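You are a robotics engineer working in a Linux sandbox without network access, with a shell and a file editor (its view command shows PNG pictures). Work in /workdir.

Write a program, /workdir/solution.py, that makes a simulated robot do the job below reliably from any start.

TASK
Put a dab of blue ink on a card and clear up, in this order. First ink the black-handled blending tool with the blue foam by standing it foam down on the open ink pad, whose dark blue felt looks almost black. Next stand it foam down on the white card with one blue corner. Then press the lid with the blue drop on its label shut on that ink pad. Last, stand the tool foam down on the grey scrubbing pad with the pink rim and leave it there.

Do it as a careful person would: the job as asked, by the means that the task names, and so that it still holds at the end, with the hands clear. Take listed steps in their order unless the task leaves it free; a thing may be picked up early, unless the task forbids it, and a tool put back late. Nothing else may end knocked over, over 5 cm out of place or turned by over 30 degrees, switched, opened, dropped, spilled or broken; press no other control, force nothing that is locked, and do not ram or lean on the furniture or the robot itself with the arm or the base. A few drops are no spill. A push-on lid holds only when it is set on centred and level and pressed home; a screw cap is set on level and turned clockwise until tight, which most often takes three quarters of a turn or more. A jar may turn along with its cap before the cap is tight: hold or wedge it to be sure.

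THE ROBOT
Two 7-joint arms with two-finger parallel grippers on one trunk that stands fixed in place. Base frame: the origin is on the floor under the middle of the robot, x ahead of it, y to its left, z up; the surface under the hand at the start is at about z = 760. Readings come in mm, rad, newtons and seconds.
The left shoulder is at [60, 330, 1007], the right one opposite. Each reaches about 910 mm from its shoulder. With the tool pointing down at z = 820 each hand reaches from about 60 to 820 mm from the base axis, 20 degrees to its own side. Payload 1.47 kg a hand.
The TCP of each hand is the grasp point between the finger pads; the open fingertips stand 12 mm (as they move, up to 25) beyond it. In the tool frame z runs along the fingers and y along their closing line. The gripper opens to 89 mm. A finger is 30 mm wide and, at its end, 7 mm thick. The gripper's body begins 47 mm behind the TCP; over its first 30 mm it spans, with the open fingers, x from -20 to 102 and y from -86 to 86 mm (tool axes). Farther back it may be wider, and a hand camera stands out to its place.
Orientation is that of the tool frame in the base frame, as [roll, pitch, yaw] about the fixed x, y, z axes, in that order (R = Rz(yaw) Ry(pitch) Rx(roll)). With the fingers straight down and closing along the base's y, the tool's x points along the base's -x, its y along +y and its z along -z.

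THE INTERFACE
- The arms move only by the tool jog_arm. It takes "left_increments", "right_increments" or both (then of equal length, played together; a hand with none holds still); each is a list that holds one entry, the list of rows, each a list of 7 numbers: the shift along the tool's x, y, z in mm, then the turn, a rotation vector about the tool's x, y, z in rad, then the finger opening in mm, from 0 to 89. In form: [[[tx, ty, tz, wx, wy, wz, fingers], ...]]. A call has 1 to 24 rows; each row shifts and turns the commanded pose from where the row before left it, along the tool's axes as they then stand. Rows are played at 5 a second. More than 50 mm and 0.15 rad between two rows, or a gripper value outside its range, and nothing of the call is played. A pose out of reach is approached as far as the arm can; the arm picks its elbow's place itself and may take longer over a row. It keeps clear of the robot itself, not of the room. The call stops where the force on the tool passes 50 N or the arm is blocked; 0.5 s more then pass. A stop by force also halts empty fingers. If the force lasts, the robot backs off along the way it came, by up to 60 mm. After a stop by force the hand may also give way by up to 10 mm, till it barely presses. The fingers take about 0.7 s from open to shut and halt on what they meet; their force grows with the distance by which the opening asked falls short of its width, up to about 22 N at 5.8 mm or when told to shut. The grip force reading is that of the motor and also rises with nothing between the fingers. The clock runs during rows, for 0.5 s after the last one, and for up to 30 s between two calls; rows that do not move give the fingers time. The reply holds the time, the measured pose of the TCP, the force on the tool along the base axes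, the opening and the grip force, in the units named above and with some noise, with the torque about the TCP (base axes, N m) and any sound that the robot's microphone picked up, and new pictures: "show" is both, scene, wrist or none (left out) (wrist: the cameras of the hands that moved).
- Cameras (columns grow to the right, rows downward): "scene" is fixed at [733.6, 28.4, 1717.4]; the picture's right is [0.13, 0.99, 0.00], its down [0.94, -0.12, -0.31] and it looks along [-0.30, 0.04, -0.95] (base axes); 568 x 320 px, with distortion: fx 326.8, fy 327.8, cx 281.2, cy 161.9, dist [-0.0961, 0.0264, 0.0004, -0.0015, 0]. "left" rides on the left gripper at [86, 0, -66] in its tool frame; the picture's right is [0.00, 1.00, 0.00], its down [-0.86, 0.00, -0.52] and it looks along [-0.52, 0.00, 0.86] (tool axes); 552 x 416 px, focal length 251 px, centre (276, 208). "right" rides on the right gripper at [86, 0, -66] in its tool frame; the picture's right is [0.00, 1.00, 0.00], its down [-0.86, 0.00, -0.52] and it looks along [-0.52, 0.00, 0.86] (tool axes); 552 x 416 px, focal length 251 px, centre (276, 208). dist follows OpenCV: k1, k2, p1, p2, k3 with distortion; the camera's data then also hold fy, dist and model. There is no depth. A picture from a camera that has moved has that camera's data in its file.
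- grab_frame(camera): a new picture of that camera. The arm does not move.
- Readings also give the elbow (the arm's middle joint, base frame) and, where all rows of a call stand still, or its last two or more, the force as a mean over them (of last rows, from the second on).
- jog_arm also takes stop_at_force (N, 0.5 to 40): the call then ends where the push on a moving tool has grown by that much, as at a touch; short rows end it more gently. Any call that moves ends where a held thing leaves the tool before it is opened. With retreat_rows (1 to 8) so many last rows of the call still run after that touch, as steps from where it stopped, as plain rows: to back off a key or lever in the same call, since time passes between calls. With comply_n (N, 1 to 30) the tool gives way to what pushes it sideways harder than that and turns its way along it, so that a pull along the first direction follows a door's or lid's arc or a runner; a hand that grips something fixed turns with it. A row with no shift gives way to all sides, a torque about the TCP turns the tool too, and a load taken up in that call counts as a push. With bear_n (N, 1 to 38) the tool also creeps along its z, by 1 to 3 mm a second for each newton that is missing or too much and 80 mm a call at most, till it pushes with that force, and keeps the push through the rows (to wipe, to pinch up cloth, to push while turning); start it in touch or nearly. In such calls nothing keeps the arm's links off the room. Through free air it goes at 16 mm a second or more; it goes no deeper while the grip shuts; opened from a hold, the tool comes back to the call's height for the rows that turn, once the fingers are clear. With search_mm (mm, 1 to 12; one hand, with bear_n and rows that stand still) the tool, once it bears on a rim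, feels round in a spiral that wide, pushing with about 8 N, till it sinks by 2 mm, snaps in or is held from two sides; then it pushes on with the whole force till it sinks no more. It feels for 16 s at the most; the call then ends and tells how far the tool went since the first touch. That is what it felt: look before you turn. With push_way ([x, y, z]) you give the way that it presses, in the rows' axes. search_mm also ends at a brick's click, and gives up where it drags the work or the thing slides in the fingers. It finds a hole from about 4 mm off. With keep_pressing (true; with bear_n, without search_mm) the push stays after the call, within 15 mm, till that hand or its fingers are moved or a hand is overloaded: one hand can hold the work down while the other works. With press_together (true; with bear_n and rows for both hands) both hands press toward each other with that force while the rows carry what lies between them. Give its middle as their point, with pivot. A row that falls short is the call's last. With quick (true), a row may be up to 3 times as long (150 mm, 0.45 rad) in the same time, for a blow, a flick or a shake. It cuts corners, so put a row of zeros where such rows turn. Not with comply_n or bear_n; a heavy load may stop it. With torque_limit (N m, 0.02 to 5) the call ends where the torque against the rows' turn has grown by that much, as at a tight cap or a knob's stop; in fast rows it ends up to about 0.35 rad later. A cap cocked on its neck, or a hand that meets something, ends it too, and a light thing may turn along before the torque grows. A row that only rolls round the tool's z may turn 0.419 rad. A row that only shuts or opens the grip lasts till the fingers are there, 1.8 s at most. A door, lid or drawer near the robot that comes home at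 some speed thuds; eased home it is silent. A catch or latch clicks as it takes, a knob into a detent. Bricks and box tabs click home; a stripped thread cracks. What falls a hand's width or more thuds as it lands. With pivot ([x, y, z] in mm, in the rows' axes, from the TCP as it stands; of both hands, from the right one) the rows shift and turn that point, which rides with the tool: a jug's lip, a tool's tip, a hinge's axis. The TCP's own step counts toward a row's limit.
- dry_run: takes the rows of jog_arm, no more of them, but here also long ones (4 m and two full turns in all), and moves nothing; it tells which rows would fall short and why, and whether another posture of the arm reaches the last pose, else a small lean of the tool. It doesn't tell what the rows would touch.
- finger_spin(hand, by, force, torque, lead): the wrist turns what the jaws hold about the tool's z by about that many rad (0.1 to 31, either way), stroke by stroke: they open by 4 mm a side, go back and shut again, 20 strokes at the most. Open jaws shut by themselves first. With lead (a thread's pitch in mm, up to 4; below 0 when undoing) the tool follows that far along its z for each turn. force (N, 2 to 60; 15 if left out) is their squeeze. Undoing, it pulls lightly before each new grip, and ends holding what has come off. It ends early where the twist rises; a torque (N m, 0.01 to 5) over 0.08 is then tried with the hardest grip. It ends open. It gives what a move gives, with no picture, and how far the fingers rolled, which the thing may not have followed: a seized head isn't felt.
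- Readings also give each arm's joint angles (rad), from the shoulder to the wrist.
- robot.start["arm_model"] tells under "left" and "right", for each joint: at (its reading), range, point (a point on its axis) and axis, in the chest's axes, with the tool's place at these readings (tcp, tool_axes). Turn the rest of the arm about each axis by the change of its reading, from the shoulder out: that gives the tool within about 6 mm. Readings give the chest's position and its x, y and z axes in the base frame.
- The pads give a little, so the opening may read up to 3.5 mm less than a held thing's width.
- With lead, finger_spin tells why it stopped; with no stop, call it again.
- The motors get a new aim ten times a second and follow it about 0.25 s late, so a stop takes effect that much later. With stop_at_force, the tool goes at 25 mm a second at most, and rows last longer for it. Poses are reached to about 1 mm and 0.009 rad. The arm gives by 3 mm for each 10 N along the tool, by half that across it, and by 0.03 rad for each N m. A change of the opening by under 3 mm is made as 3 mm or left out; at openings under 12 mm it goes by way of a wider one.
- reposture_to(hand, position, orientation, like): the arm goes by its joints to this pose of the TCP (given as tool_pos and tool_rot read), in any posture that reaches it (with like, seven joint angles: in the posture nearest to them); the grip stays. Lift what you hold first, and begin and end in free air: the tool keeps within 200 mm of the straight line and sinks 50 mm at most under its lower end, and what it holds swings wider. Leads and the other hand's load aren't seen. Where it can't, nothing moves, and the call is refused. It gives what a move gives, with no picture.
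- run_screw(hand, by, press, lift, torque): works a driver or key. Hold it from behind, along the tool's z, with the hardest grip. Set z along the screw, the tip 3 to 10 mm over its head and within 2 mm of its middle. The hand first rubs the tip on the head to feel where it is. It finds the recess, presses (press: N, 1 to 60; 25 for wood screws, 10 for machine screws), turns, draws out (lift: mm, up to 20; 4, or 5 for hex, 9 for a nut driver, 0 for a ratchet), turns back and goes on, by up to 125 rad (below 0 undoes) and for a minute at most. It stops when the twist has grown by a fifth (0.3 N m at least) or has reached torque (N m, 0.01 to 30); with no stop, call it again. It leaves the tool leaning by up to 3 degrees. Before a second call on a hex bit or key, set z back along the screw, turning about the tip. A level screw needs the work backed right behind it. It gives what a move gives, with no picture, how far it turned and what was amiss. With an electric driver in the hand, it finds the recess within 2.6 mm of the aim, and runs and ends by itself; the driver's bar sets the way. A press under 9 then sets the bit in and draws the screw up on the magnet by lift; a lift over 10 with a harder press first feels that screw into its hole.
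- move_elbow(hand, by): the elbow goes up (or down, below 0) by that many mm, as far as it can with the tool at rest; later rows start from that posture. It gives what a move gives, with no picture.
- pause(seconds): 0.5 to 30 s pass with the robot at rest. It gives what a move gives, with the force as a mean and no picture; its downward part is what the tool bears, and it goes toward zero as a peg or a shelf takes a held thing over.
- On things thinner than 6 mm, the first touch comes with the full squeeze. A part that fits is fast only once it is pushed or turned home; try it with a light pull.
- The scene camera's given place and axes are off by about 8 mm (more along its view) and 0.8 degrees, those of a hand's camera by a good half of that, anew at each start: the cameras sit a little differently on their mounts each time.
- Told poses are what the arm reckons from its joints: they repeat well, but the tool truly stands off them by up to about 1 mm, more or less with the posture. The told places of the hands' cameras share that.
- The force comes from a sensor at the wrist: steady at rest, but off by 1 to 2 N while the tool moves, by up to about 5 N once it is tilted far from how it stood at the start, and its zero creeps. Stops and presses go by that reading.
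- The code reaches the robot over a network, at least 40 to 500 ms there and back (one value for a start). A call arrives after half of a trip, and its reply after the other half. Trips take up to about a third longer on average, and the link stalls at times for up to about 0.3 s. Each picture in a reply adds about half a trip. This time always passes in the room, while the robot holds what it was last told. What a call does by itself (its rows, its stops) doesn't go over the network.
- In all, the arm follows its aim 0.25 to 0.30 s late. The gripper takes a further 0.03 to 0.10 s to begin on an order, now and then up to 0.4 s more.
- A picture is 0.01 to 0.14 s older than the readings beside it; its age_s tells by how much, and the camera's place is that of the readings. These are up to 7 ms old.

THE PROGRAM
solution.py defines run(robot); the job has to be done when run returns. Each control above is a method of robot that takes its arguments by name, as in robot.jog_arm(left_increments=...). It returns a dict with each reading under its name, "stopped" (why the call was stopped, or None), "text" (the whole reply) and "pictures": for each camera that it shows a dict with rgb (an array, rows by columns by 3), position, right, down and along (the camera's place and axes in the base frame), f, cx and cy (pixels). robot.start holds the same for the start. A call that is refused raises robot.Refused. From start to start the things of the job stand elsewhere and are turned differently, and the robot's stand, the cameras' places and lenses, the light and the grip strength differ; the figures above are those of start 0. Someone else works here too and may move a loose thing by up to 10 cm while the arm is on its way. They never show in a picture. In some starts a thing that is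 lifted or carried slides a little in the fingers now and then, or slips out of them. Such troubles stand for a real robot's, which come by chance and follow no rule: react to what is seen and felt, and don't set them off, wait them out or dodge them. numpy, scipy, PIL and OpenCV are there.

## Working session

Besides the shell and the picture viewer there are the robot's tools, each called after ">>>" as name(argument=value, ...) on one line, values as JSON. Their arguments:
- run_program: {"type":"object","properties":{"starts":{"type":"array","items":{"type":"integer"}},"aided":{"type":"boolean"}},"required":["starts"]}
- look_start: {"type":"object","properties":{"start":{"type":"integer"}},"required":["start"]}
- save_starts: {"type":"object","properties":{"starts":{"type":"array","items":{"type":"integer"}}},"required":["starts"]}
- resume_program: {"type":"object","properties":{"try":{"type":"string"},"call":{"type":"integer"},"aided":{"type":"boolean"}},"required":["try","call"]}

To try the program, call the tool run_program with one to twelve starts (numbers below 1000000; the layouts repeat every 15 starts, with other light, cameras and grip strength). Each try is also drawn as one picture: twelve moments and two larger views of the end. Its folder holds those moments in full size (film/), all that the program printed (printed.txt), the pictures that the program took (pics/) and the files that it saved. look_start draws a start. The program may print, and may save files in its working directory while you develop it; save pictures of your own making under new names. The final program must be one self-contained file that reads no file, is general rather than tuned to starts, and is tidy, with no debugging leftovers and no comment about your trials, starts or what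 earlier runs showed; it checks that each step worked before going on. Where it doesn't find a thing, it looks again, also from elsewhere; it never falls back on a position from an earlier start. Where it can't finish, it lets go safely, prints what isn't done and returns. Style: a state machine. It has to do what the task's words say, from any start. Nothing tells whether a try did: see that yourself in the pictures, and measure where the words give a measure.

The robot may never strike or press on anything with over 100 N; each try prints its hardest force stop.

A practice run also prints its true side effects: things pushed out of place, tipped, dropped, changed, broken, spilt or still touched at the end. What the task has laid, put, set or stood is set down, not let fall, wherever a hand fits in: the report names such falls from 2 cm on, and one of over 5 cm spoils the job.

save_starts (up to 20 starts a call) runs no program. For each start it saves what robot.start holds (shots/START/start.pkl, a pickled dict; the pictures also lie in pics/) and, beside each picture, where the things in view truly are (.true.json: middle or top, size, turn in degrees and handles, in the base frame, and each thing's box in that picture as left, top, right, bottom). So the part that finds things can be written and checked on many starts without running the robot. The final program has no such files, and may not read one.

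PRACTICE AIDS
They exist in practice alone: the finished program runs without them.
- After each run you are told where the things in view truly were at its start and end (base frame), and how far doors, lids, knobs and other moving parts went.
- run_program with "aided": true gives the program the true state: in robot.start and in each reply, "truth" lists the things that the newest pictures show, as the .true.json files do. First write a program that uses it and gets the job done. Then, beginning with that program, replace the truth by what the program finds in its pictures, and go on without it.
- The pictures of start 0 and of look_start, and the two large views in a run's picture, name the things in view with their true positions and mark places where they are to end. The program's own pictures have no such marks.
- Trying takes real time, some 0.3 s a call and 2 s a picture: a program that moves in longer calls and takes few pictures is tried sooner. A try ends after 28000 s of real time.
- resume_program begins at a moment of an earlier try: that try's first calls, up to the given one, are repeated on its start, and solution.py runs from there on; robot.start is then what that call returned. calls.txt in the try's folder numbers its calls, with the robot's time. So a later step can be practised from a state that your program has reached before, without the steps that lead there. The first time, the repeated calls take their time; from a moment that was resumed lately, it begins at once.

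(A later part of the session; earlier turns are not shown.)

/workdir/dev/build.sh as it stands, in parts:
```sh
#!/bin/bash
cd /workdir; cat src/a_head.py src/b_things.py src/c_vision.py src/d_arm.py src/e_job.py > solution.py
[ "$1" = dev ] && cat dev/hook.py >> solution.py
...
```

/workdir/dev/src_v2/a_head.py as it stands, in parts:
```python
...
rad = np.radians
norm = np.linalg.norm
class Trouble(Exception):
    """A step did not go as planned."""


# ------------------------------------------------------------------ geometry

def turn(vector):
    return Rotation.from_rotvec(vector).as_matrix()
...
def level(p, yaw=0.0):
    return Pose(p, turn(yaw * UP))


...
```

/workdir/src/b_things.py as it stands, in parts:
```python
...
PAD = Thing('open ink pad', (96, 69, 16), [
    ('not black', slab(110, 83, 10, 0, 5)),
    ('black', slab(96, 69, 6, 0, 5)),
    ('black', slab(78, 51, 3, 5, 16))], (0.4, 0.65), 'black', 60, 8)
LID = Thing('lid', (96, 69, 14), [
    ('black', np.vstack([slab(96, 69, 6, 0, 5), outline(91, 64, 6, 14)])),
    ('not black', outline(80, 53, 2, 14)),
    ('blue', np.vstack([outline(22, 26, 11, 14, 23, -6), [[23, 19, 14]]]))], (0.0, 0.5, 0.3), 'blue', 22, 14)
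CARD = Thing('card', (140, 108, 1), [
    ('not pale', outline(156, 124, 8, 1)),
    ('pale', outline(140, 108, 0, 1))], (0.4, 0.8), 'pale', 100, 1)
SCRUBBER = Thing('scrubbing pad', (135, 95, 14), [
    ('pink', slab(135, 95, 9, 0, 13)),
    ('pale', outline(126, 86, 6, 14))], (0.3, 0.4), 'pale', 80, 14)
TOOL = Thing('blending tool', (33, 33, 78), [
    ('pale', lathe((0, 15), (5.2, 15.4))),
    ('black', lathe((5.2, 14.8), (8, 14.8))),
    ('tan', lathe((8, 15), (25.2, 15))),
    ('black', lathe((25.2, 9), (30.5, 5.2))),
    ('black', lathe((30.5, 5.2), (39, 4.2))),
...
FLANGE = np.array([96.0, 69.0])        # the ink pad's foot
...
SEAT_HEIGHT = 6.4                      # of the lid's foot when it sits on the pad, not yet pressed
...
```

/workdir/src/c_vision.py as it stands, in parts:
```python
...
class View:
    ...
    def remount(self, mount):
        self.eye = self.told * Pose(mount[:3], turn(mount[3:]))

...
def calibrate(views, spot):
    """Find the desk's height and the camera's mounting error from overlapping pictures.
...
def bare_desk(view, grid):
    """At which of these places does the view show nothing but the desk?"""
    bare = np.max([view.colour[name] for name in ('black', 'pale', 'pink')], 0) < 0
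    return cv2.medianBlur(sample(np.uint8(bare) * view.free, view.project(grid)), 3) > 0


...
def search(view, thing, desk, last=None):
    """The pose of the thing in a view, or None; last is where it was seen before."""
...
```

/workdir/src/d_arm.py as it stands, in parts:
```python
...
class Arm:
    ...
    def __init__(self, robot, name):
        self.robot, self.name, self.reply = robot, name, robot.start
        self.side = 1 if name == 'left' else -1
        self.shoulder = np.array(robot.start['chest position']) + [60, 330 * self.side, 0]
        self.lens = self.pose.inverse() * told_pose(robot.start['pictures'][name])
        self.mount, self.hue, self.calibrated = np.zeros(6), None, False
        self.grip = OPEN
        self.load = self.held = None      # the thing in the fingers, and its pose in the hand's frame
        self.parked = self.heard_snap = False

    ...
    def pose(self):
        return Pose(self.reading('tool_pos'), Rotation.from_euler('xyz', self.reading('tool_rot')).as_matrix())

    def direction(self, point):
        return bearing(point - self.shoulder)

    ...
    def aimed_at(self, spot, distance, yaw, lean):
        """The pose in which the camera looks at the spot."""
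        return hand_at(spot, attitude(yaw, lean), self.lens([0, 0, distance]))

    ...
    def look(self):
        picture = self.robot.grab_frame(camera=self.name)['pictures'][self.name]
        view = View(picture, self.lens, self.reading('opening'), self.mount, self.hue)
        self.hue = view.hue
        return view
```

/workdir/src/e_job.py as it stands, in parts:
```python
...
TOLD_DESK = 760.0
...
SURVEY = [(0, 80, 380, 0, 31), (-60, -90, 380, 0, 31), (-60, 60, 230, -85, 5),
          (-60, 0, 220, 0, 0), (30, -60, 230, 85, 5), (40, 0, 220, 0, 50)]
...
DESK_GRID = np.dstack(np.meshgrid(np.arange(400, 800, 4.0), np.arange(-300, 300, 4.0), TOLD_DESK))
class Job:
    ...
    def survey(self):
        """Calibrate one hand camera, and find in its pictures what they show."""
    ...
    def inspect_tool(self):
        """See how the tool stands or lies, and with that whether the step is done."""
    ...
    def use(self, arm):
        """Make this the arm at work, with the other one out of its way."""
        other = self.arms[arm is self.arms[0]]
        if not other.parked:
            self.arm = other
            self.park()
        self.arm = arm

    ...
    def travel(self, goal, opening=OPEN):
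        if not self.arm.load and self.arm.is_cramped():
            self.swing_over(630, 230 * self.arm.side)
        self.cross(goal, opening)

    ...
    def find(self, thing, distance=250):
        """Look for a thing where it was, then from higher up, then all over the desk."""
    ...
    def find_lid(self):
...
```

```bash
cd /workdir && sed -n 1,330p src/e_job.py
```

```text
# ------------------------------------------------------------------- the job

TOLD_DESK = 760.0
CARRY_HEIGHT = 33            # over the desk: a load is carried just over the flat things
TRAVEL_HEIGHT = 112          # an empty hand passes over a tool that stands on a pad
LOOK_HEIGHT = 100            # and stays this high to look
PARK_HEIGHT = 235
TOUCH = 3.5                  # N
DAB_FORCE = 9                # a light push takes up the ink and leaves the dab
SNAP_FORCE = 38              # the lid is shut at this push at the latest
TRIES = 14                   # for each step
STEPS_OF_JOB = {PAD: 'stand the tool on the ink pad', CARD: 'stand the tool on the card',
                LID: 'press the lid shut on the ink pad', SCRUBBER: 'leave the tool on the scrubbing pad'}

# Views that tell a camera's mounting apart from the desk's height: shift of
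# the spot looked at (ahead, inward), distance, and yaw and lean in degrees.
SURVEY = [(0, 80, 380, 0, 31), (-60, -90, 380, 0, 31), (-60, 60, 230, -85, 5),
          (-60, 0, 220, 0, 0), (30, -60, 230, 85, 5), (40, 0, 220, 0, 50)]
LOOKOUTS = [(600, -150), (650, 150), (480, -330), (480, 330), (450, 0), (760, 0), (720, -300), (760, 300)]
DESK_GRID = np.dstack(np.meshgrid(np.arange(400, 800, 4.0), np.arange(-300, 300, 4.0), TOLD_DESK))


class Job:
    """The state machine. Each state is a method that returns the next state."""

    def __init__(self, robot):
        self.robot = robot
        self.arms = [Arm(robot, 'right'), Arm(robot, 'left')]
        self.arm = self.arms[0]           # the one at work; the other one is parked
        self.desk = TOLD_DESK
        self.poses = {}                   # where each thing was seen last
        self.todo = list(STEPS_OF_JOB)
        self.bare = np.zeros(DESK_GRID.shape[:2], bool)
        self.blocked = []                 # where the fingers met something on their way down
        self.tries = self.misses = 0
        self.tool_in_doubt = False
        self.taken_at = None              # the hand's pose where it took its load
        self.errand = None                # where the tool in the hand is to go: thing, spot, upright or not
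        self.placed_on = None             # the thing on which the tool was set down last
        self.lid_pressed = self.lid_laid_aside = False

    def run(self):
        state = self.next_step
        while state:
            try:
                state = state()
            except (Trouble, self.robot.Refused) as trouble:
                print(f'{state.__name__}: {trouble}')
                self.misses += 1
                self.tool_in_doubt = True
                state = {self.recover: self.next_step, self.finish: None}.get(state, self.recover)
        for step in self.todo:
            print('Not done:', STEPS_OF_JOB[step])
        if not self.todo:
            print('All done.')

    # ---- states

    def next_step(self):
        self.tries += 1
        if not self.todo or self.tries > TRIES:
            return self.finish
        if not all(arm.calibrated for arm in self.arms):
            return self.survey
        return self.inspect_lid if self.todo[0] is LID else self.inspect_tool

    def survey(self):
        """Calibrate one hand camera, and find in its pictures what they show."""
        self.use(next(arm for arm in reversed(self.arms) if not arm.calibrated))
        arm = self.arm
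        middle = np.array([620, 130 * arm.side, self.desk])
        views = []
        for ahead, inward, distance, yaw, lean in SURVEY:
            spot = middle + [ahead, -inward * arm.side, 0]
            self.travel(arm.aimed_at(spot, distance, arm.direction(middle) + arm.side * rad(yaw), rad(lean)))
            views.append(arm.look())
        arm.mount, self.desk = calibrate(views, middle)
        arm.calibrated = True
        for view in views:
            self.bare |= bare_desk(view, DESK_GRID)
        for thing in (TOOL, PAD, CARD, LID, SCRUBBER):
            sights = [(search(view, thing, self.desk, self.poses.get(thing)), view) for view in views]
            sights = [(norm(pose.p - view.eye.p), pose) for pose, view in sights if pose]
            if sights:
                self.poses[thing] = min(sights, key=lambda sight: sight[0])[1]
        self.tries = 0
        return self.next_step

    def inspect_tool(self):
        """See how the tool stands or lies, and with that whether the step is done."""
        view = self.find_tool()
        target = self.todo[0]
        if self.placed_on is target and self.stands_on(target):
            self.follow(view, target)
            if self.stands_on(target):
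                self.step_done()
                if not self.todo or self.todo[0] is LID:
                    return self.next_step
        self.find(self.todo[0])
        return self.take_tool

    def take_tool(self):
        arm, grasp, opening, self.errand = self.plan_tool()
        self.use(arm)
        planned = self.poses[TOOL]
        self.travel(grasp.shifted(50 * UP), opening)
        matcher = Matcher(TOOL, [arm.look()], planned.p)
        seen = matcher.refine(planned, SLIDE[:2] if planned.tilt < UPRIGHT else SLIDE)
        if not matcher.accepts(seen, 0.4) or norm(seen.p - planned.p) > 12:
            raise Trouble('the tool is not where it was')
        self.poses[TOOL], self.placed_on = seen, None
        self.grasp(TOOL, seen * planned.inverse() * grasp, 0, 36)
        return self.place_tool

    def place_tool(self):
        """Carry the tool to its place, look at both once more, and set it down."""
        arm = self.arm
        target, spot, upright = self.errand
        for attempt in range(6):
            if target:
                spot = self.spot_on(target)
            _, goal = self.plan_rest(arm, arm.pose, arm.held, spot, upright, 3 if attempt else 0.7)
            if goal is None:
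                raise Trouble('the place for the tool is out of reach')
            hover = goal.shifted(max(14, self.desk + CARRY_HEIGHT - spot[2]) * UP)
            error = (arm.pose * arm.held).p - (hover * arm.held).p
            if attempt and norm(error[:2]) < 6 and angle_between(arm.pose, hover) < 0.1:
                break
            self.travel(hover)
            view = self.look(target)
            if target and not self.follow(view, target):
                raise Trouble(f'the {target.name} is not where it was')
        else:
            raise Trouble('the tool did not come to rest over its place')
        arm.move(hover, within=1.2)
        if not arm.lower(goal.p[2] - 9, TOUCH, 15):
            raise Trouble('the tool met nothing to rest on')
        if arm.pose.p[2] > goal.p[2] + 9:
            raise Trouble('the tool met something on its way down')
        if target in (PAD, CARD):
            arm.lower(arm.pose.p[2] - 16, DAB_FORCE, 16)
        self.placed_on = target
        self.release()
        return self.next_step

    def inspect_lid(self):
        """See where the lid is, and with that what is left to do about it."""
        if self.tool_in_doubt:
            self.find_tool()
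        lid = self.find_lid()
        height = lid.p[2] - self.desk
        seated = lid.tilt < rad(2.1) and 3 < height < SEAT_HEIGHT + 2.8
        if height < 3:
            self.find(PAD)
        elif seated or PAD not in self.poses or norm(lid.p - self.poses[PAD].p) > norm(FLANGE):
            self.poses[PAD] = level(np.r_[lid.p[:2], self.desk], lid.yaw)
        if not seated:
            self.lid_pressed = False
            return self.take_lid
        if not self.lid_pressed:
            return self.press_lid
        self.step_done()
        return self.next_step

    def take_lid(self):
        plan = self.plan_lid()
        if plan is None:
            return self.make_room
        arm, grasp = plan
        self.use(arm)
        planned = self.poses[LID]
        self.travel(grasp.shifted(45 * UP), LID_OPENING)
        self.grasp(LID, self.lid_still_there(arm.look()) * planned.inverse() * grasp, LID_SQUEEZE, 74)
        self.lid_laid_aside = False
        return self.seat_lid

    def make_room(self):
        """The tool stands in the way of the lid's work: see to it that it is moved."""
        self.find(CARD)
        self.find_tool()
        return self.take_tool

    def seat_lid(self):
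        """Hook one lowered corner of the lid over the pad's rim, draw it tight, and level the lid.

        The light pad slides into that corner, which takes up the error of measuring.
        """
        arm = self.arm
        seat = min(self.seats(self.measure_pad()), key=lambda seat: angle_between(seat, arm.pose * arm.held))

        def hooked(corner, outward, up, tilt):
            lid = turn(swing_to(corner * [0.07, 0.105, 0] * tilt + UP))
            pivot = corner * SLEEVE_CORNER
            return seat * hand_at(pivot + corner * [outward, outward, up], lid, pivot) * arm.held.inverse()

        def drawback(corner):      # the pad is best drawn away from the card
            clearance = norm(seat(-10 * corner) - self.poses[CARD].p)
            return self.cost(arm, hooked(corner, 0, 0, 1), OPEN, (TOOL,)) - clearance / 50

        corner = min((np.array([x, y, 1]) for x in (-1, 1) for y in (-1, 1)), key=drawback)
        high = CARRY_HEIGHT - SEAT_HEIGHT
        arm.move(hooked(corner, 1.7, high, 1))
        self.check_lid_grip()
        self.look(PAD)
        arm.move(hooked(corner, 1.7, high, 1), hooked(corner, 1.7, 13, 1), within=0.6)
        self.check_lid_grip()
        low = hooked(corner, 1.7, 1.4, 1).p[2]
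        if arm.lower(low, TOUCH, 8) and arm.pose.p[2] > low + 2.5:
            raise Trouble('the lid met the rim of the ink pad')
        stages = [(0, 1.4, 1), (-1.5, 1.4, 1), (-3, 1.4, 1), (-3, 1.4, 1),
                  (-3.4, 1.4, 0.7), (-3.8, 1.4, 0.4), (-4.2, 1.4, 0), (-4.2, 0.7, 0), (-4.2, 0, 0), (-4.2, 0, 0)]
        arm.play([hooked(corner, *stage) for stage in stages], stop_at_force=2 * TOUCH)
        self.release()
        return self.next_step

    def press_lid(self):
        """Press on the middle of the lid with the shut fingers till it snaps."""
        planned = self.poses[LID]
        arm, press = self.plan_press()
        self.use(arm)
        self.travel(press.shifted(35 * UP), OPEN)
        press = press.shifted((self.lid_still_there(arm.look()).p - planned.p) * [1, 1, 0])
        arm.grip = 0
        arm.move(press.shifted(20 * UP))
        arm.move(press.shifted(3 * UP), within=1.5)
        self.lid_pressed = arm.press(press.p[2], SNAP_FORCE) or arm.heard_snap
        if arm.heard_snap:
            print('The lid snapped home.')
        return self.next_step

    def recover(self):
        """Set down what the hand still holds: the tool where it was taken, the lid on a bare place."""
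        arm = self.arm
        if arm.holds():
            rest = self.taken_at
            if arm.load is LID:
                rest = self.plan_rest(arm, arm.pose, arm.held, self.free_spot(arm.pose.p), True, 3)[1] or rest
                self.lid_laid_aside = True
            with contextlib.suppress(Trouble):
                self.travel(rest.shifted(20 * UP))
        if arm.holds():
            with contextlib.suppress(Trouble):
                gap = arm.pose(arm.points())[:, 2].min() - self.desk
                arm.lower(arm.pose.p[2] - gap - 5, TOUCH, 40)
        self.release()
        return self.next_step

    def finish(self):
        self.park()
        return None

    def step_done(self):
        print('Done:', STEPS_OF_JOB[self.todo.pop(0)])
        self.tries = 0

    # ---- moving

    def use(self, arm):
        """Make this the arm at work, with the other one out of its way."""
        other = self.arms[arm is self.arms[0]]
        if not other.parked:
            self.arm = other
            self.park()
        self.arm = arm

    def park(self):
        self.swing_over(400, 600 * self.arm.side)
        self.arm.parked = True

    def swing_over(self, x, y):
        """Take the empty hand high up and over to this place, ending in a roomy posture."""
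        arm = self.arm
        place = np.array([x, y, self.desk + PARK_HEIGHT])
        goal = Pose(place, attitude(arm.direction(place), 0))
        if arm.pose.p[2] < place[2] - 20:
            arm.play([arm.pose.shifted((place[2] - arm.pose.p[2]) * UP)])
        try:
            arm.unwind(goal)
        except self.robot.Refused:
            self.cross(goal, OPEN)

    def travel(self, goal, opening=OPEN):
        if not self.arm.load and self.arm.is_cramped():
            self.swing_over(630, 230 * self.arm.side)
        self.cross(goal, opening)

    def cross(self, goal, opening):
        """Go up as far as needed, over to the goal and down to it."""
        arm = self.arm
        points = arm.points()
        way = arm.way(arm.pose, goal, arm.held(arm.load.middle) if arm.load else np.zeros(3))
        for height in (CARRY_HEIGHT, TRAVEL_HEIGHT) if arm.load else (TRAVEL_HEIGHT,):
            raised = [pose.shifted(max(0, self.desk + height - pose(points)[:, 2].min()) * UP) for pose in way]
            if arm.load is not LID or not any(self.touches(pose(points), TOOL) for pose in raised):
                break
        if raised[0].p[2] > way[0].p[2] + 5:
            arm.move(raised[0])
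        if not arm.load:
            arm.grip = opening
        arm.move(*raised[1:], raised[-1], goal)

    def grasp(self, thing, grasp, squeeze, most):
        """Come straight down to the grasp and shut the fingers."""
        arm = self.arm
        arm.move(Pose(np.r_[grasp.p[:2], arm.pose.p[2] - 10], grasp.R), within=0.9)
        if arm.lower(grasp.p[2], TOUCH + 1, 5):
            if arm.pose.p[2] > grasp.p[2] + 7:
                self.blocked.append(grasp.p)
                raise Trouble(f'the fingers met something over the {thing.name}')
            arm.rise(2.5)
        self.taken_at = arm.pose
        arm.take(thing, self.poses[thing], squeeze, most)
        del self.poses[thing]

    def check_lid_grip(self):
        if self.arm.reading('opening') < SKIRT_GRIP:
            raise Trouble('the lid sits badly in the fingers')

    def release(self):
        """Open the fingers and draw the hand straight up."""
        arm = self.arm
        if arm.load:
            pose = arm.pose * arm.held
            self.poses[arm.load] = pose if arm.holds() else level(np.r_[pose.p[:2], self.desk], pose.yaw)
        arm.let_go()
        arm.rise(max(0, self.desk + TRAVEL_HEIGHT - arm.pose(arm.points())[:, 2].min()))

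    # ---- looking
```

```bash
cd /workdir && sed -n 331,800p src/e_job.py
```

```text
    def look(self, thing):
        """A view in which to see the thing. A load is measured anew in it; it and the tool are left out."""
        arm = self.arm
        view = arm.look()
        if arm.load:
            pose = find_in_hand(view, arm.load, view.hand * arm.held)
            if pose:
                arm.held = view.hand.inverse() * pose
            view.hide(arm.load.body, view.hand * arm.held)
        if TOOL in self.poses and thing is not TOOL:
            view.hide(TOOL.body, self.poses[TOOL])
        return view

    def look_at(self, thing, spot, distance, unlike=None):
        """A view of the spot, by the working hand if that reaches: from above, or else unlike a given view."""
        spot = np.r_[spot[:2], self.desk]
        side = (0, 30, -30)[self.misses % 3]      # after a miss, from another side
        options = []
        for arm, yaw, lean in itertools.product(self.arms, range(-60, 61, 30), (5, 22, 31, 40, 50, 60)):
            pose = arm.aimed_at(spot, distance, arm.direction(spot) + rad(yaw), rad(lean))
            along = (pose * arm.lens).R[:, 2]
            too_low = self.desk + LOOK_HEIGHT - pose(arm.points())[:, 2].min()
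            pose = pose.shifted(along / along[2] * max(0, too_low))
            if unlike is None or along @ unlike.eye.R[:, 2] < np.cos(rad(24)):
                cost = arm.strain(pose) + abs(lean - 31) / 20 + abs(yaw - side) / 30 + 3 * (arm is not self.arm)
                options.append((cost, arm, pose))
        cost, arm, pose = min(options, key=lambda option: option[0])
        if np.isfinite(cost):
            self.use(arm)
            self.travel(pose)
        return self.look(thing)

    def find(self, thing, distance=250):
        """Look for a thing where it was, then from higher up, then all over the desk."""
        last = self.poses.get(thing)
        lookouts = [(spot, 400) for spot in LOOKOUTS]
        if last:
            lookouts.sort(key=lambda lookout: norm(lookout[0] - last.p[:2]))
            lookouts = [(last.p, distance), (last.p - [30, 0, 0], 380)] + lookouts
        for spot, height in lookouts:
            view = self.look_at(thing, spot, height)
            pose = search(view, thing, self.desk, last)
            if pose and height > distance:
                view = self.look_at(thing, pose.p, distance)
                pose = search(view, thing, self.desk, pose)
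            if pose:
                self.poses[thing] = pose
                return view
        raise Trouble(f'the {thing.name} is nowhere to be seen')

    def follow(self, view, thing):
        """Bring a flat thing's pose up to date from a view. Tells whether the view shows it."""
        last = self.poses[thing]
        matcher = Matcher(thing, [view], last.p)
        pose = matcher.refine(last, SLIDE)
        shift = norm(pose.p - last.p)
        if shift > 25 or not matcher.accepts(pose, 0.3 if shift < 8 else 0.45):
            pose = search(view, thing, self.desk, last)
        if pose:
            self.poses[thing] = pose
        return pose is not None

    def find_tool(self):
        """Measure the tool in two views from above. Gives the last view, with the tool left out."""
        self.use(self.arm_for(TOOL))
        for _ in range(3):
            first = self.find(TOOL, 240)
            rough = self.poses[TOOL]
            matcher = Matcher(TOOL, [first, self.look_at(TOOL, rough.p, 240, first)], rough.p)
            ray = (first.eye.p - rough.p) / (first.eye.p - rough.p)[2]
            pose = max((rough.shifted(z * ray) for z in range(-16, 21, 4)), key=matcher.score)
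            pose = matcher.refine(pose, tool_ways(pose))
            if matcher.accepts(pose, 0.5):
                self.poses[TOOL], self.tool_in_doubt = pose, False
                first.hide(TOOL.body, pose)
                return first
            self.misses += 1
        raise Trouble('the tool could not be measured')

    def find_lid(self):
        self.use(self.arm_for(LID))
        for distance in (210, 240, 280):
            view = self.find(LID, distance)
            if self.trace_lid(view):
                return self.poses[LID]
            self.misses += 1
        raise Trouble('the lid could not be measured')

    def measure_pad(self):
        """The exact pose of the open pad, from a view that also shows the lid in the hand."""
        for _ in range(4):
            self.check_lid_grip()
            before = self.poses[PAD]
            plan = self.plan_seat(self.arm, self.arm.held)
            if plan is None:
                raise Trouble('the ink pad is out of reach')
            self.travel(plan[1])
            self.check_lid_grip()
            view = self.look(PAD)
            if not self.follow(view, PAD):
                raise Trouble('the ink pad is not where it was')
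            pad = trace(view, PAD, self.poses[PAD], FLAT_DOUBT)
            if pad and norm(pad.p - before.p) < 12 and abs(pad.p[2] - self.desk) < 4:
                return pad
        raise Trouble('the ink pad could not be measured')

    def trace_lid(self, view):
        """Bring the lid's pose up to date from a view. Tells whether it is still about where it was."""
        last = self.poses[LID]
        pose = trace(view, LID, last, FREE_DOUBT)
        if pose and pose.p[2] < self.desk + 2.5:
            pose = level(np.r_[pose.p[:2], self.desk], pose.yaw)
        if pose:
            self.poses[LID] = pose
        return pose is not None and norm((pose.p - last.p)[:2]) < 10

    def lid_still_there(self, view):
        if not self.trace_lid(view):
            raise Trouble('the lid is not where it was')
        return self.poses[LID]

    def stands_on(self, target):
        tool = self.poses[TOOL]
        foot = self.poses[target].inverse()(tool.p)
        room = (FELT if target is PAD else target.size[:2]) / 2 - 12
        return tool.tilt < UPRIGHT and all(np.abs(foot[:2]) < room) and abs(foot[2] - target.height) < 7

    # ---- planning

    def arm_for(self, thing):
        """The arm that is nearer to a thing; for the tool, also to where it has to go."""
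        places = [self.poses[t].p for t in (thing, self.todo[0] if thing is TOOL else PAD) if t in self.poses]
        if not places:
            return self.arm
        return min(self.arms, key=lambda arm: max(norm(p - arm.shoulder) for p in places) - 90 * (arm is self.arm))

    def touches(self, points, thing):
        if thing not in self.poses:
            return False
        own = self.poses[thing].inverse()(points) - thing.middle
        if thing is TOOL:      # its handle is slim, and it is kept well clear of
            radius = np.where(own[:, 2] < -5, 24, 18)
            return bool(((norm(own[:, :2], axis=1) < radius) & (np.abs(own[:, 2]) < TOOL.height / 2 + 8)).any())
        return bool((np.abs(own) < thing.size / 2 + 2).all(1).any())

    def cost(self, arm, pose, opening, beside):
        """How awkward a pose is for the arm, and how near it brings the hand to the things beside."""
        strain = arm.strain(pose)
        if not np.isfinite(strain):
            return strain
        fingers, body = (pose(points) for points in hand_points(opening))
        if body[:, 2].min() < self.desk + 21 or any(self.touches(body, thing) for thing in beside):
            return np.inf
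        if TOOL in beside and self.touches(fingers, TOOL):
            return np.inf
        return (strain + 4 * sum(self.touches(fingers, thing) for thing in beside)
                + 5 * sum(norm(pose.p - place) < 10 for place in self.blocked))

    def spot_on(self, target):
        """Where the tool is to stand: in the middle, but on the card a little away from the lid's work."""
        pose = self.poses[target]
        if target is not CARD:
            return pose([0, 0, target.height])
        others = [self.poses[thing].p for thing in (PAD, LID) if thing in self.poses]
        spots = [pose([x, y, CARD.height]) for x in range(-12, 13, 4) for y in range(-12, 13, 4)]
        return min(spots, key=lambda s: norm(s - pose.p) + sum(3 * max(0, 160 - norm(s - p)) for p in others))

    def free_spot(self, near):
        """A roomy place on the bare desk that both arms reach well, not far from near."""
        points = DESK_GRID.reshape(-1, 3) + (self.desk - TOLD_DESK) * UP
        room = 4 * cv2.distanceTransform(np.uint8(self.bare), cv2.DIST_L2, 5).ravel()
        for thing, pose in self.poses.items():
            beyond = np.abs(pose.inverse()(points) - thing.middle) - thing.size / 2
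            room = np.minimum(room, norm(np.maximum(beyond, 0), axis=1))
        remote = norm(points - [570, 0, self.desk], axis=1) + 0.5 * norm(points - near, axis=1)
        return points[np.argmin(remote - 8 * np.minimum(room, 80))]

    def spots_aside(self):
        """Where the tool would leave room for the lid's work: on the card if possible."""
        tool, lid = self.poses[TOOL], self.poses[LID]
        spots = [self.poses[CARD]([x, y, CARD.height]) for x in (-48, 0, 48) for y in (-32, 32)]
        spots.sort(key=lambda spot: -norm(spot - lid.p))
        found = []
        for spot in spots[:3] + [self.free_spot(2 * tool.p - lid.p)]:
            self.poses[TOOL] = level(spot)
            if self.plan_lid():
                found.append(spot)
        self.poses[TOOL] = tool
        return found

    def tool_grasps(self):
        """The ways to take the tool as it stands or lies: (cost, pose of the hand, opening)."""
        tool = self.poses[TOOL]
        if tool.tilt < UPRIGHT:
            for yaw, lean in itertools.product(range(-120, 121, 15), (0, 12, 24, 36)):
                yield lean / 20, hand_at(tool(BULB), attitude(rad(yaw), rad(lean)), [0, 0, 3]), 64
            return
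        foam_side = bearing(-tool.R[:, 2])
        for lean in (52, 46, 58):      # by the bulb, so aslant that the tool can be stood up
            corner = np.r_[tool(BULB)[:2], max(tool(BULB)[2] - 8, self.desk + 1.5)] + 1.5 * heading(foam_side)
            yield abs(lean - 52) / 6, hand_at(corner, attitude(foam_side, rad(lean)), finger_corner(18)), 40
        for yaw, lean in itertools.product((foam_side, foam_side + np.pi), (0, 12, 24, 36)):      # by the drum
            yield 2 + lean / 20, hand_at(tool(DRUM), attitude(yaw, rad(lean)), [-lean / 8, 0, 16]), 52

    def plan_rest(self, arm, hand, held, spot, upright, turn_cost=0.7):
        """The cost and the hand's pose of the best way to set its load down, or None for the pose.

        The load is set upright, or else the tool is laid with its foam ahead.
        """
        load = hand * held
        if upright:
            rests = [Pose(spot, turn(rad(spin) * UP) @ turn(-swing_to(load.R[:, 2])) @ load.R)
                     for spin in range(0, 360, 8)]
        else:
            turns = [turn((rad(yaw) - bearing(-load.R[:, 2])) * UP) @ load.R for yaw in range(-45, 46, 15)]
            rests = [hand_at(spot + LYING_HEIGHT * UP, R, DRUM) for R in turns]
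        opening, beside = (OPEN, (PAD, TOOL, SCRUBBER)) if arm.load is LID else (40, (PAD, LID, SCRUBBER))
        poses = [rest * held.inverse() for rest in rests]
        costs = [self.cost(arm, pose, opening, beside) + turn_cost * angle_between(pose, hand) for pose in poses]
        return min(costs), poses[np.argmin(costs)] if np.isfinite(min(costs)) else None

    def plan_tool(self):
        """Choose arm, grasp, opening and errand: straight to the tool's place, or else by way of a free spot."""
        tool, target = self.poses[TOOL], self.todo[0]
        if target is LID:
            errands = [(None, spot, True) for spot in self.spots_aside()]
        else:
            errands = [(target, self.spot_on(target), True)]
        if errands:
            errands += [(None, self.free_spot(tool.p), upright) for upright in (True, False)]
        options = [(cost + self.cost(arm, pose, opening, (PAD, LID, SCRUBBER)) + (arm is not self.arm),
                    arm, pose, opening) for cost, pose, opening in self.tool_grasps() for arm in self.arms]
        options = sorted((option for option in options if np.isfinite(option[0])), key=lambda option: option[0])
        for errand in errands:
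            least, plan = np.inf, None
            for cost, arm, pose, opening in options:
                if cost < least:
                    cost += self.plan_rest(arm, pose, pose.inverse() * tool, *errand[1:])[0]
                if cost < least:
                    least, plan = cost, (arm, pose, opening, errand)
            if plan:
                return plan
        raise Trouble('there is no way to get the tool where it has to go')

    @staticmethod
    def seats(pad):
        """The lid's poses on the pad, either way round."""
        return [pad * level(SEAT_HEIGHT * UP, yaw) for yaw in (0, np.pi)]

    def plan_seat(self, arm, held):
        """The cost of the better way to seat the lid, and the pose from which to measure for it."""
        options = []
        for lid, back in itertools.product(self.seats(self.poses[PAD]), (70, 50)):
            seat = lid * held.inverse()
            ahead = heading(swing_and_twist(seat.R)[1])
            lookout = seat.shifted((CARRY_HEIGHT - SEAT_HEIGHT) * UP - back * ahead)
            cost = self.cost(arm, seat, OPEN, (TOOL,)) + self.cost(arm, lookout, 70, (TOOL,)) - back / 40
            if np.isfinite(cost) and not self.touches((lookout * held)(LID.body[0]), TOOL):
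                options.append((cost, lookout))
        return min(options, key=lambda option: option[0], default=None)

    def lid_grasps(self, rolls):
        """The ways to take the lid across its width, with the hand rolled by these angles: (cost, arm, pose)."""
        leans, shifts = (15, 24, 33, 42, 50), (0, 15, 30, -15)
        for yaw, lean, shift, roll in itertools.product((0, np.pi), leans, shifts, rad(rolls)):
            middle = Pose([-shift, 0, LID_OPENING / 2 * abs(roll)], turn([roll, 0, 0]))
            pose = self.poses[LID] * level([0, 0, 0], yaw) * middle * hand_at(
                np.zeros(3), attitude(0, rad(lean)), finger_corner(69))
            for arm in self.arms:
                cost = self.cost(arm, pose, LID_OPENING, (TOOL, PAD, SCRUBBER))
                if np.isfinite(cost):
                    yield cost + abs(lean - 20) / 12 + abs(shift) / 12 + 20 * abs(roll), arm, pose

    def plan_lid(self):
        """The arm and the grasp to seat the lid with, or else at least to move it to a better place; or None."""
        options = []
        for cost, arm, pose in self.lid_grasps([0]):
            seat = self.plan_seat(arm, pose.inverse() * self.poses[LID])
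            if seat:
                options.append((cost + seat[0], arm, pose))
        if not options and not self.lid_laid_aside:
            options = list(self.lid_grasps([0, -7, 7]))
        return min(options, key=lambda option: option[0])[1:] if options else None

    def plan_press(self):
        top = self.poses[LID](LID.height * UP)
        options = []
        for arm, yaw, lean in itertools.product(self.arms, range(-120, 121, 20), (0, 15, 30)):
            pose = hand_at(top, attitude(rad(yaw), rad(lean)), finger_corner(0) * [bool(lean), 1, 1])
            options.append((self.cost(arm, pose, OPEN, (TOOL,)) + lean / 10 + 2 * (arm is not self.arm), arm, pose))
        cost, arm, pose = min(options, key=lambda option: option[0])
        if not np.isfinite(cost):
            raise Trouble('there is no way to press the lid')
        return arm, pose


def run(robot):
    Job(robot).run()
```

```bash
cd /workdir && python - <<'EOF'
import re
p='src/e_job.py'
s=open(p).read()

old=s[s.index("    def survey(self):"):s.index("    def inspect_tool(self):")]
new='''    def survey(self):
        """Calibrate the hand cameras and the desk's height, and find in the same pictures what they show."""
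        surveys = {arm: self.survey_views(arm) for arm in reversed(self.arms)}
        fits = {arm: calibrate(*surveys[arm]) for arm in self.arms}
        measured = np.mean([height for height, _ in fits.values()])
        if abs(measured - TOLD_DESK) > DESK_DOUBT:
            self.desk = measured
        for arm, (views, _) in surveys.items():
            arm.mount = fits[arm][1](self.desk)
            for view in views:
                view.remount(arm.mount)
                self.bare |= bare_desk(view, DESK_GRID)
            for thing in (TOOL, PAD, CARD, LID, SCRUBBER):
                sights = [(search(view, thing, self.desk, self.poses.get(thing)), view) for view in views]
                sights = [(norm(pose.p - view.eye.p), pose) for pose, view in sights if pose]
                if sights:
                    self.poses[thing] = min(sights, key=lambda sight: sight[0])[1]
        self.surveyed, self.tries = True, 0
        return self.next_step

'''
s=s.replace(old,new)

s=s.replace('''        if not all(arm.calibrated for arm in self.arms):
            return self.survey
''','''        if not self.surveyed:
            return self.survey
''')
s=s.replace('''        self.tool_in_doubt = False
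        self.taken_at''','''        self.surveyed = self.tool_in_doubt = False
        self.taken_at''')
s=s.replace('''TOLD_DESK = 760.0
''','''TOLD_DESK = 760.0
DESK_DOUBT = 2.5             # the cameras cannot tell a smaller difference from that height
''')

s=s.replace('''    # ---- looking

''','''    # ---- looking

    def survey_views(self, arm):
        """Overlapping views of this arm's side of the desk, and their middle."""
        self.use(arm)
        middle = np.array([620, 130 * arm.side, self.desk])
        views = []
        for ahead, inward, distance, yaw, lean in SURVEY:
            spot = middle + [ahead, -inward * arm.side, 0]
            self.travel(arm.aimed_at(spot, distance, arm.direction(middle) + arm.side * rad(yaw), rad(lean)))
            views.append(arm.look())
        return views, middle

''')

old=s[s.index("        lid = self.find_lid()\n        height = lid.p[2] - self.desk"):s.index("            self.lid_pressed = False\n            return self.take_lid")]
s=s.replace(old,'''        if not self.is_seated(self.find_lid()):
''')

s=s.replace('''    def stands_on(self, target):''','''    def is_seated(self, lid):
        """Does the lid sit level on the pad? Unless both its height and its place say so, look for the open pad."""
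        height, apart = lid.p[2] - self.desk, norm((lid.p - self.poses[PAD].p)[:2])
        flat = lid.tilt < rad(2.1) and height < SEAT_HEIGHT + 2.8
        if not flat and apart < norm(FLANGE):      # it leans on the pad and hides a part of it
            return False
        signs = [height > 3, apart < 20]
        if not all(signs):
            try:
                self.find(PAD)
                return False
            except Unseen:
                if not any(signs):
                    raise
        self.poses[PAD] = level(np.r_[lid.p[:2], self.desk], lid.yaw)
        return flat

    def stands_on(self, target):''')
s=s.replace("raise Trouble(f'the {thing.name} is nowhere to be seen')","raise Unseen(f'the {thing.name} is nowhere to be seen')")
open(p,'w').write(s)

p='src/a_head.py'
s=open(p).read()
s=s.replace('''    """A step did not go as planned."""
''','''    """A step did not go as planned."""


class Unseen(Trouble):
    """A thing was looked for all over the desk, in vain."""
''')
open(p,'w').write(s)

p='src/d_arm.py'
s=open(p).read()
s=s.replace("self.mount, self.hue, self.calibrated = np.zeros(6), None, False","self.mount, self.hue = np.zeros(6), None")
open(p,'w').write(s)
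EOF
cat dev/build.sh; ls dev; cat dev/hook.py 2>/dev/null | head -90; cat dev/lidh.py
```

```text
#!/bin/bash
cd /workdir; cat src/a_head.py src/b_things.py src/c_vision.py src/d_arm.py src/e_job.py > solution.py
[ "$1" = dev ] && cat dev/hook.py >> solution.py
[ -n "$2" ] && cat dev/$2 >> solution.py
python -m py_compile solution.py && python -c "import solution" && wc -l solution.py; rm -rf __pycache__
a.png
allsee.py
b.png
bare_016_start4.png
bare_017_start14.png
build.sh
cal.py
card.pkl
card.py
common.py
dab.py
data.py
ends.png
ends.py
ev.sh
hook.py
inhand.py
lib0.py
lidh.py
m0.png
m1.png
mc.py
mc_lid.py
mc_tool.py
mont.py
mont2.py
mot0.py
mounts.pkl
mounts2.pkl
qs.py
search.pkl
sheet.py
show.py
solution_v1_10of10.py
solution_v2_12of12.py
solution_v3.py
src_before_recovery
src_v2
sum.py
t_cal.py
v0.py
v1.py
v2.py
v3.py
v4.py
v5.py
v6.py
v7.py
v8.py
v9.py
vis1.py
w0.png
w1.png
w1.py
w2.py
w3.py
w4.py
w5.py
w6.py
wind.py
x_drop.py
x_ink.py
x_lay.py
x_ldrop.py
x_lid.py
x_move.py
x_press.py
x_room.py
x_seat.py
zoom.py


# ==== development hook ====
import pickle, time, os, traceback
NAMES={PAD:'blue ink pad',LID:'blue ink pad lid',CARD:'white card with a blue corner',SCRUBBER:'stamp scrubbing pad',TOOL:'blending tool for blue ink'}
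LOG=[]; TRUTH={}; EV=[]
def ev(*a):
    EV.append(' '.join(str(np.round(x,1).tolist()) if isinstance(x,(np.ndarray,float,np.floating,list,tuple)) else str(x) for x in a))
def true_pose(th):
    T=TRUTH
    if NAMES[th] not in T or (th is TOOL and 'blue foam pad' not in T): return None
    t=T[NAMES[th]]
    if th is CARD:
        c=np.array(t['own_corners']); return level([*c.mean(0)[:2],760],bearing(c[3]-c[0]+c[2]-c[1]))
    if th is TOOL:
        f=np.array(T['blue foam pad']['centre']); a=np.array(t['centre'])-f; a/=norm(a)
        return Pose(f-3*a,turn(swing_to(a)))
    return level([*t['centre'][:2],t['centre'][2]-th.height/2],rad(t['yaw']))
def cmp(tag,th,pose):
    tp=true_pose(th)
    if pose is None: return ev('  ',tag,th.name,'NONE')
    if tp is None: return ev('  ',tag,th.name,pose.p,'tilt',np.degrees(pose.tilt))
    a=np.degrees(np.arccos(min(1,pose.R[:,2]@tp.R[:,2])) if th is TOOL else wrap(2*(pose.yaw-tp.yaw))/2)
    ev('  ',tag,th.name,pose.p,'tilt',np.degrees(pose.tilt),'err',pose.p-tp.p,a,'truetilt',TRUTH[NAMES[th]].get('tilt'))
class Spy:
    def __init__(s,r): s.r=r; s.start=r.start; s.Refused=r.Refused; s.n=0; s.t=0
    def __getattr__(s,k):
        def f(**kw):
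            try: r=getattr(s.r,k)(**kw)
            except s.Refused as e: ev('   REFUSED',k,str(e)[:200]); raise
            s.n+=1; s.t=r.get('time',s.t)
            for t in r.get('truth',[]): TRUTH[t['name']]=t
            if s.n>520: raise KeyboardInterrupt
            if k=='jog_arm':
                h='left' if 'left_increments' in kw else 'right'; rows=kw[h+'_increments'][0]
                CALLS.append(f"{s.n} {STATE[0]} {h[0]} rows {len(rows)} {kw.get('stop_at_force','')} grip {rows[-1][6]} goal {GOAL[0].p.round(1).tolist()} off {(r[h+'_tool_pos']-GOAL[0].p).round(1).tolist()} F {r[h+'_force']} T {r[h+'_wrist_torque']} open {r[h+'_opening']} gf {r[h+'_grasp_force']} q {r[h+'_joint angles']} t {s.t} {str(r['stopped'])[:60]}")
            if k=='reposture_to': CALLS.append(f"{s.n} {STATE[0]} {kw['hand'][0]} REPOSTURE q {r[kw['hand']+'_joint angles']} t {s.t} {r['stopped']}")
            heard=[l for l in r['text'].split('\n') if 'heard' in l]
            if r.get('stopped') or heard:
                h='left' if 'left_increments' in kw else 'right'
                ev('   call',s.n,k,'STOP',str(r.get('stopped'))[:150],heard and heard[0][:80],np.array(r.get(h+'_tool_pos',0)),'F',np.array(r.get(h+'_force',0)),'T',np.array(r.get(h+'_wrist_torque',0))*1000,'open',r.get(h+'_opening'))
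            if k=='grab_frame':
                a=[a for a in JOB.arms if a.name==kw['camera']][0]; pic=dict(r['pictures'][a.name]); pic['rgb']=cv2.imencode('.png',np.asarray(pic['rgb']))[1]
                LOG.append(dict(pic=pic,hand=a.name,lens=(a.lens.p,a.lens.R),opening=a.reading('opening'),truth=dict(TRUTH),state=STATE[0],call=s.n,load=a.load and a.load.name,held=a.load and (a.held.p,a.held.R),poses={t.name:(p.p,p.R) for t,p in JOB.poses.items()}))
            return r
        return f
STATE=['']; CALLS=[]; GOAL=[None]
def wrapm(cls,name,after=None,before=None):
    f=getattr(cls,name)
    @functools.wraps(f)
    def g(self,*a,**k):
        if before: before(self,*a,**k)
        r=f(self,*a,**k)
        if after: after(self,r,*a,**k)
        return r
    setattr(cls,name,g)
for n in 'survey inspect_tool take_tool place_tool inspect_lid take_lid make_room seat_lid press_lid recover finish'.split():
    def b(self,n=n): STATE[0]=n; ev(n,self.arm.name[0],'call',self.robot.n,'t',float(self.robot.t),'pic',len(LOG))
    wrapm(Job,n,before=b)
wrapm(Arm,'play',None,lambda s,poses,*a,**k:GOAL.__setitem__(0,poses[-1]))
def deg(R): s,t=swing_and_twist(R); return np.degrees([t,norm(s)])
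wrapm(Job,'survey',lambda s,r:[ev('   mount',s.arm.mount[:3],np.degrees(s.arm.mount[3:]).round(2).tolist().__str__(),s.desk)]+[cmp('survey',t,p) for t,p in s.poses.items()])
wrapm(Job,'find_tool',lambda s,r:cmp('two views',TOOL,s.poses[TOOL]))
wrapm(Job,'find_lid',lambda s,r:cmp('traced',LID,r))
wrapm(Job,'measure_pad',lambda s,r:cmp('traced',PAD,r))
wrapm(Arm,'press',lambda s,r,*a:ev('   pressed',r,'snap',s.heard_snap))
wrapm(Job,'follow',lambda s,r,v,t:cmp('follow',t,s.poses[t] if r else None))
wrapm(Job,'grasp',lambda s,r,t,g,*a:ev('   gripped',s.arm.name,s.arm.reading('opening'),'yaw,lean',deg(g.R),'off',s.arm.pose.p-g.p),lambda s,t,*a:cmp('before grasp',t,s.poses[t]))
wrapm(Job,'release',None,lambda s:s.arm.load and ev('   release at',(s.arm.pose*s.arm.held).p,'tilt',np.degrees((s.arm.pose*s.arm.held).tilt),'yaw,lean',deg(s.arm.pose.R),'F',np.array(s.arm.reading('force')),'rel pad',s.poses[PAD].inverse()((s.arm.pose*s.arm.held).p).round(2).tolist().__str__() if s.arm.load is LID else ''))
_fih=find_in_hand
def find_in_hand(view,thing,expected):
    r=_fih(view,thing,expected); cmp('in hand',thing,r)
    if r: ev('      slid',view.hand.R.T@(r.p-expected.p),np.degrees(Rotation.from_matrix(view.hand.R.T@r.R@expected.R.T@view.hand.R).as_rotvec()))
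    return r
_print=print
def print(*a): _print(*a); ev('>>>',*a)
def run(robot):
    global JOB
    for t in robot.start.get('truth',[]): TRUTH[t['name']]=t
    JOB=Job(Spy(robot)); t=time.process_time()
    try: JOB.run()
    except BaseException: print(traceback.format_exc())
    _print('calls',JOB.robot.n,'pics',len(LOG),'time',JOB.robot.t,'cpu',round(time.process_time()-t))
    open('moves.txt','w').write('\n'.join(CALLS)+'\n')
    open('events.txt','w').write('\n'.join(EV)+'\n')
    pickle.dump(dict(log=LOG,desk=JOB.desk,mount={a.name:a.mount for a in JOB.arms},hue={a.name:a.hue for a in JOB.arms}),open('log.pkl','wb'))
import sys,glob,json,os
sys.path.insert(0,'/workdir/dev')
from card import *
def one(d):
    V=list(views(d,99)); M={}
    for side,name in ((1,'left'),(-1,'right')):
        vs=[v for n,v in V[:12] if name in n]; M[name]=S.calibrate(vs,np.array([620,130*side,760.]))[0]
    s=os.path.basename(d)+': '
    for n,v in V[20:]:
        v.remount(M['left' if 'left' in n else 'right'])
        p=S.search(v,S.LID,760.,None) or S.search(v,S.LID,766.,None)
        if p and S.norm(p.p-v.eye.p)<290:
            q=S.trace(v,S.LID,p,S.FREE_DOUBT)
            if q and 762<q.p[2]<775: s+=f'\n    {n[:5]} xy {q.p[:2].round(1).tolist()} z {q.p[2]:.2f} tilt {np.degrees(q.tilt):.1f} yaw {np.degrees(q.yaw):.0f} dist {S.norm(q.p-v.eye.p):.0f}'
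    return s
if __name__=='__main__':
    print('\n'.join(Pool(4).map(one,[d for p in sys.argv[1:] for d in sorted(glob.glob(f'/workdir/runs/{p}*'))])))
```

```bash
cd /workdir && dev/build.sh dev && cat dev/ev.sh && cat dev/x_move.py && ls runs | tail -15
```

```text
1493 solution.py
#!/bin/bash
# ev.sh RUN FROMPATTERN N
sed -n "/$2/,\$p" /workdir/runs/$1/events.txt | sed 's/jog_arm STOP stopped in row [0-9]* ([a-z ]*): the force on the tool changed.*along as t*h*/touch/; s/blending tool/tool/; s/open ink pad/pad/; s/ \[\] / /' | cut -c1-${W:-170} | head -${3:-60}

# ---- stale beliefs, as after a thing was moved
SEEN=set(); RNG=[None]
def stale(job,key,thing):
    if key in SEEN or thing not in job.poses: return
    SEEN.add(key)
    if RNG[0] is None: RNG[0]=np.random.default_rng(int(abs(job.robot.start['left_tool_pos'][0]*10)))
    r=RNG[0]; p=job.poses[thing]
    for _ in range(200):
        d=r.uniform(60,100)*heading(r.uniform(0,6.3)); q=Pose(p.p+d,turn(r.uniform(-.3,.3)*UP)@p.R)
        if q.p[0]<830 and all(norm((q.p-o.p)[:2])>100 for t,o in job.poses.items() if t is not thing and norm((p.p-o.p)[:2])>40): break
    job.poses[thing]=q; print('STALE',key,d.round().tolist())
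wrapm(Job,'take_tool',before=lambda s: s.todo[0] is not CARD and stale(s,'tool before '+s.todo[0].name,TOOL))
wrapm(Job,'place_tool',before=lambda s: s.errand[0] and stale(s,s.errand[0].name,s.errand[0]))
wrapm(Job,'take_lid',before=lambda s: stale(s,'lid before taking',LID))
wrapm(Job,'seat_lid',before=lambda s: stale(s,'pad before seating',PAD))
wrapm(Job,'press_lid',before=lambda s: stale(s,'lid before pressing',LID))
037_start13
037_start4
037_start9
038_start210004
038_start225008
038_start240013
038_start255005
038_start270009
038_start285011
038_start300010
038_start315007
038_start330006
038_start345001
038_start360012
038_start375000
```

>>> run_program(starts=[360012,315007], aided=true)

```text
start 360012: the program ran to its end; ended at 334 s after 194 calls; force stops 0; side effects: none; picture: runs/039_start360012/film.png
truly, at the start (base frame, mm): blending tool for blue ink middle [653.0, -106.0, 773.0], turned -84.0 degrees; blue ink pad middle [614.0, 126.0, 768.0], turned 163.0 degrees; white card with a blue corner middle [639.0, -24.0, 761.0], its own corners [[570.0, 31.0, 760.0], [569.0, -77.0, 760.0], [709.0, -78.0, 760.0], [709.0, 30.0, 760.0]], 100% lying open; stamp scrubbing pad middle [570.0, -350.0, 767.0], turned 171.0 degrees; ink roller middle [617.0, -470.0, 767.0], turned -90.0 degrees; blue foam pad middle [692.0, -101.0, 779.0], turned -84.0 degrees; blue ink pad lid middle [734.0, 151.0, 767.0], turned -64.0 degrees
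truly, at the end (base frame, mm): blending tool for blue ink middle [569.0, -350.0, 816.0], turned -155.0 degrees; white card with a blue corner middle [639.0, -24.0, 761.0], its own corners [[569.0, 31.0, 760.0], [569.0, -77.0, 760.0], [709.0, -78.0, 760.0], [709.0, 30.0, 760.0]], 100% lying open; stamp scrubbing pad middle [570.0, -350.0, 767.0], turned 171.0 degrees; ink roller middle [617.0, -470.0, 767.0], turned -90.0 degrees; craft heat tool middle [646.0, -585.0, 785.0], turned -90.0 degrees; cream card middle [620.0, 465.0, 761.0], its own corners [[552.0, 521.0, 760.0], [548.0, 413.0, 760.0], [688.0, 408.0, 760.0], [692.0, 516.0, 760.0]], 100% lying open; blue foam pad middle [569.0, -350.0, 777.0], turned -155.0 degrees; rubber roller middle [684.0, -470.0, 776.0], turned to 1.8 degrees (shut 0.0, open 360.0)
truly, parts that move: heat tool switch turns from -12 (shut) to 12 (open) degrees: -12 at the start, -12 to -12 on the way, -12 at the end; rubber roller turns from 0 (shut) to 360 (open) degrees: 1.8 at the start, 1.8 to 1.8 on the way, 1.8 at the end; stamping platform lid turns from 0 (shut) to 171 (open) degrees: -0.5 at the start, -0.5 to -0.5 on the way, -0.5 at the end; mister trigger turns from 0 (shut) to 22 (open) degrees: -0 at the start, -0 to -0 on the way, -0 at the end
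Done: stand the tool on the ink pad
Done: stand the tool on the card
seat_lid: the lid slipped out of the fingers
seat_lid: the lid slipped out of the fingers
The lid snapped home.
Done: press the lid shut on the ink pad
Done: leave the tool on the scrubbing pad
All done.
calls 194 pics 49 time 334.3 cpu 19

start 315007: the program ran to its end; ended at 307 s after 160 calls; force stops 0; side effects: none; picture: runs/039_start315007/film.png
truly, at the start (base frame, mm): blending tool for blue ink middle [753.0, -156.0, 773.0], turned -84.0 degrees; blue ink pad middle [665.0, 48.0, 768.0], turned -7.0 degrees; white card with a blue corner middle [739.0, -74.0, 761.0], its own corners [[670.0, -19.0, 760.0], [669.0, -127.0, 760.0], [809.0, -128.0, 760.0], [809.0, -20.0, 760.0]], 100% lying open; stamp scrubbing pad middle [577.0, -208.0, 767.0], turned -161.0 degrees; blue foam pad middle [791.0, -151.0, 779.0], turned -84.0 degrees; ink roller middle [717.0, -520.0, 767.0], turned -90.0 degrees
truly, at the end (base frame, mm): blending tool for blue ink middle [576.0, -210.0, 816.0], turned -162.0 degrees; white card with a blue corner middle [739.0, -74.0, 761.0], its own corners [[669.0, -19.0, 760.0], [669.0, -127.0, 760.0], [809.0, -128.0, 760.0], [809.0, -20.0, 760.0]], 100% lying open; stamp scrubbing pad middle [577.0, -208.0, 767.0], turned -161.0 degrees; ink roller middle [717.0, -520.0, 767.0], turned -90.0 degrees; stamping platform lid middle [728.0, 630.0, 773.0], turned to -0.5 degrees (shut 0.0, open 171.0); stamping platform middle [731.0, 630.0, 769.0], turned -90.0 degrees; embosser lever middle [717.0, -840.0, 875.0], turned to -0.0 degrees (shut 0.0, open 33.0); craft heat tool middle [746.0, -635.0, 785.0], turned -90.0 degrees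; cream card middle [720.0, 415.0, 761.0], its own corners [[652.0, 471.0, 760.0], [648.0, 363.0, 760.0], [788.0, 358.0, 760.0], [792.0, 466.0, 760.0]], 100% lying open; heat tool switch middle [805.0, -636.0, 815.0], turned to -12.0 degrees (shut -12.0, open 12.0); rubber roller middle [784.0, -520.0, 776.0], turned to 1.8 degrees (shut 0.0, open 360.0)
truly, parts that move: embosser lever turns from 0 (shut) to 33 (open) degrees: -0 at the start, -0 to -0 on the way, -0 at the end; heat tool switch turns from -12 (shut) to 12 (open) degrees: -12 at the start, -12 to -12 on the way, -12 at the end; rubber roller turns from 0 (shut) to 360 (open) degrees: 1.8 at the start, 1.8 to 1.8 on the way, 1.8 at the end; stamping platform lid turns from 0 (shut) to 171 (open) degrees: -0.5 at the start, -0.5 to -0.5 on the way, -0.5 at the end
Done: stand the tool on the ink pad
Done: stand the tool on the card
The lid snapped home.
Done: press the lid shut on the ink pad
Done: leave the tool on the scrubbing pad
All done.
calls 160 pics 39 time 306.8 cpu 18
```

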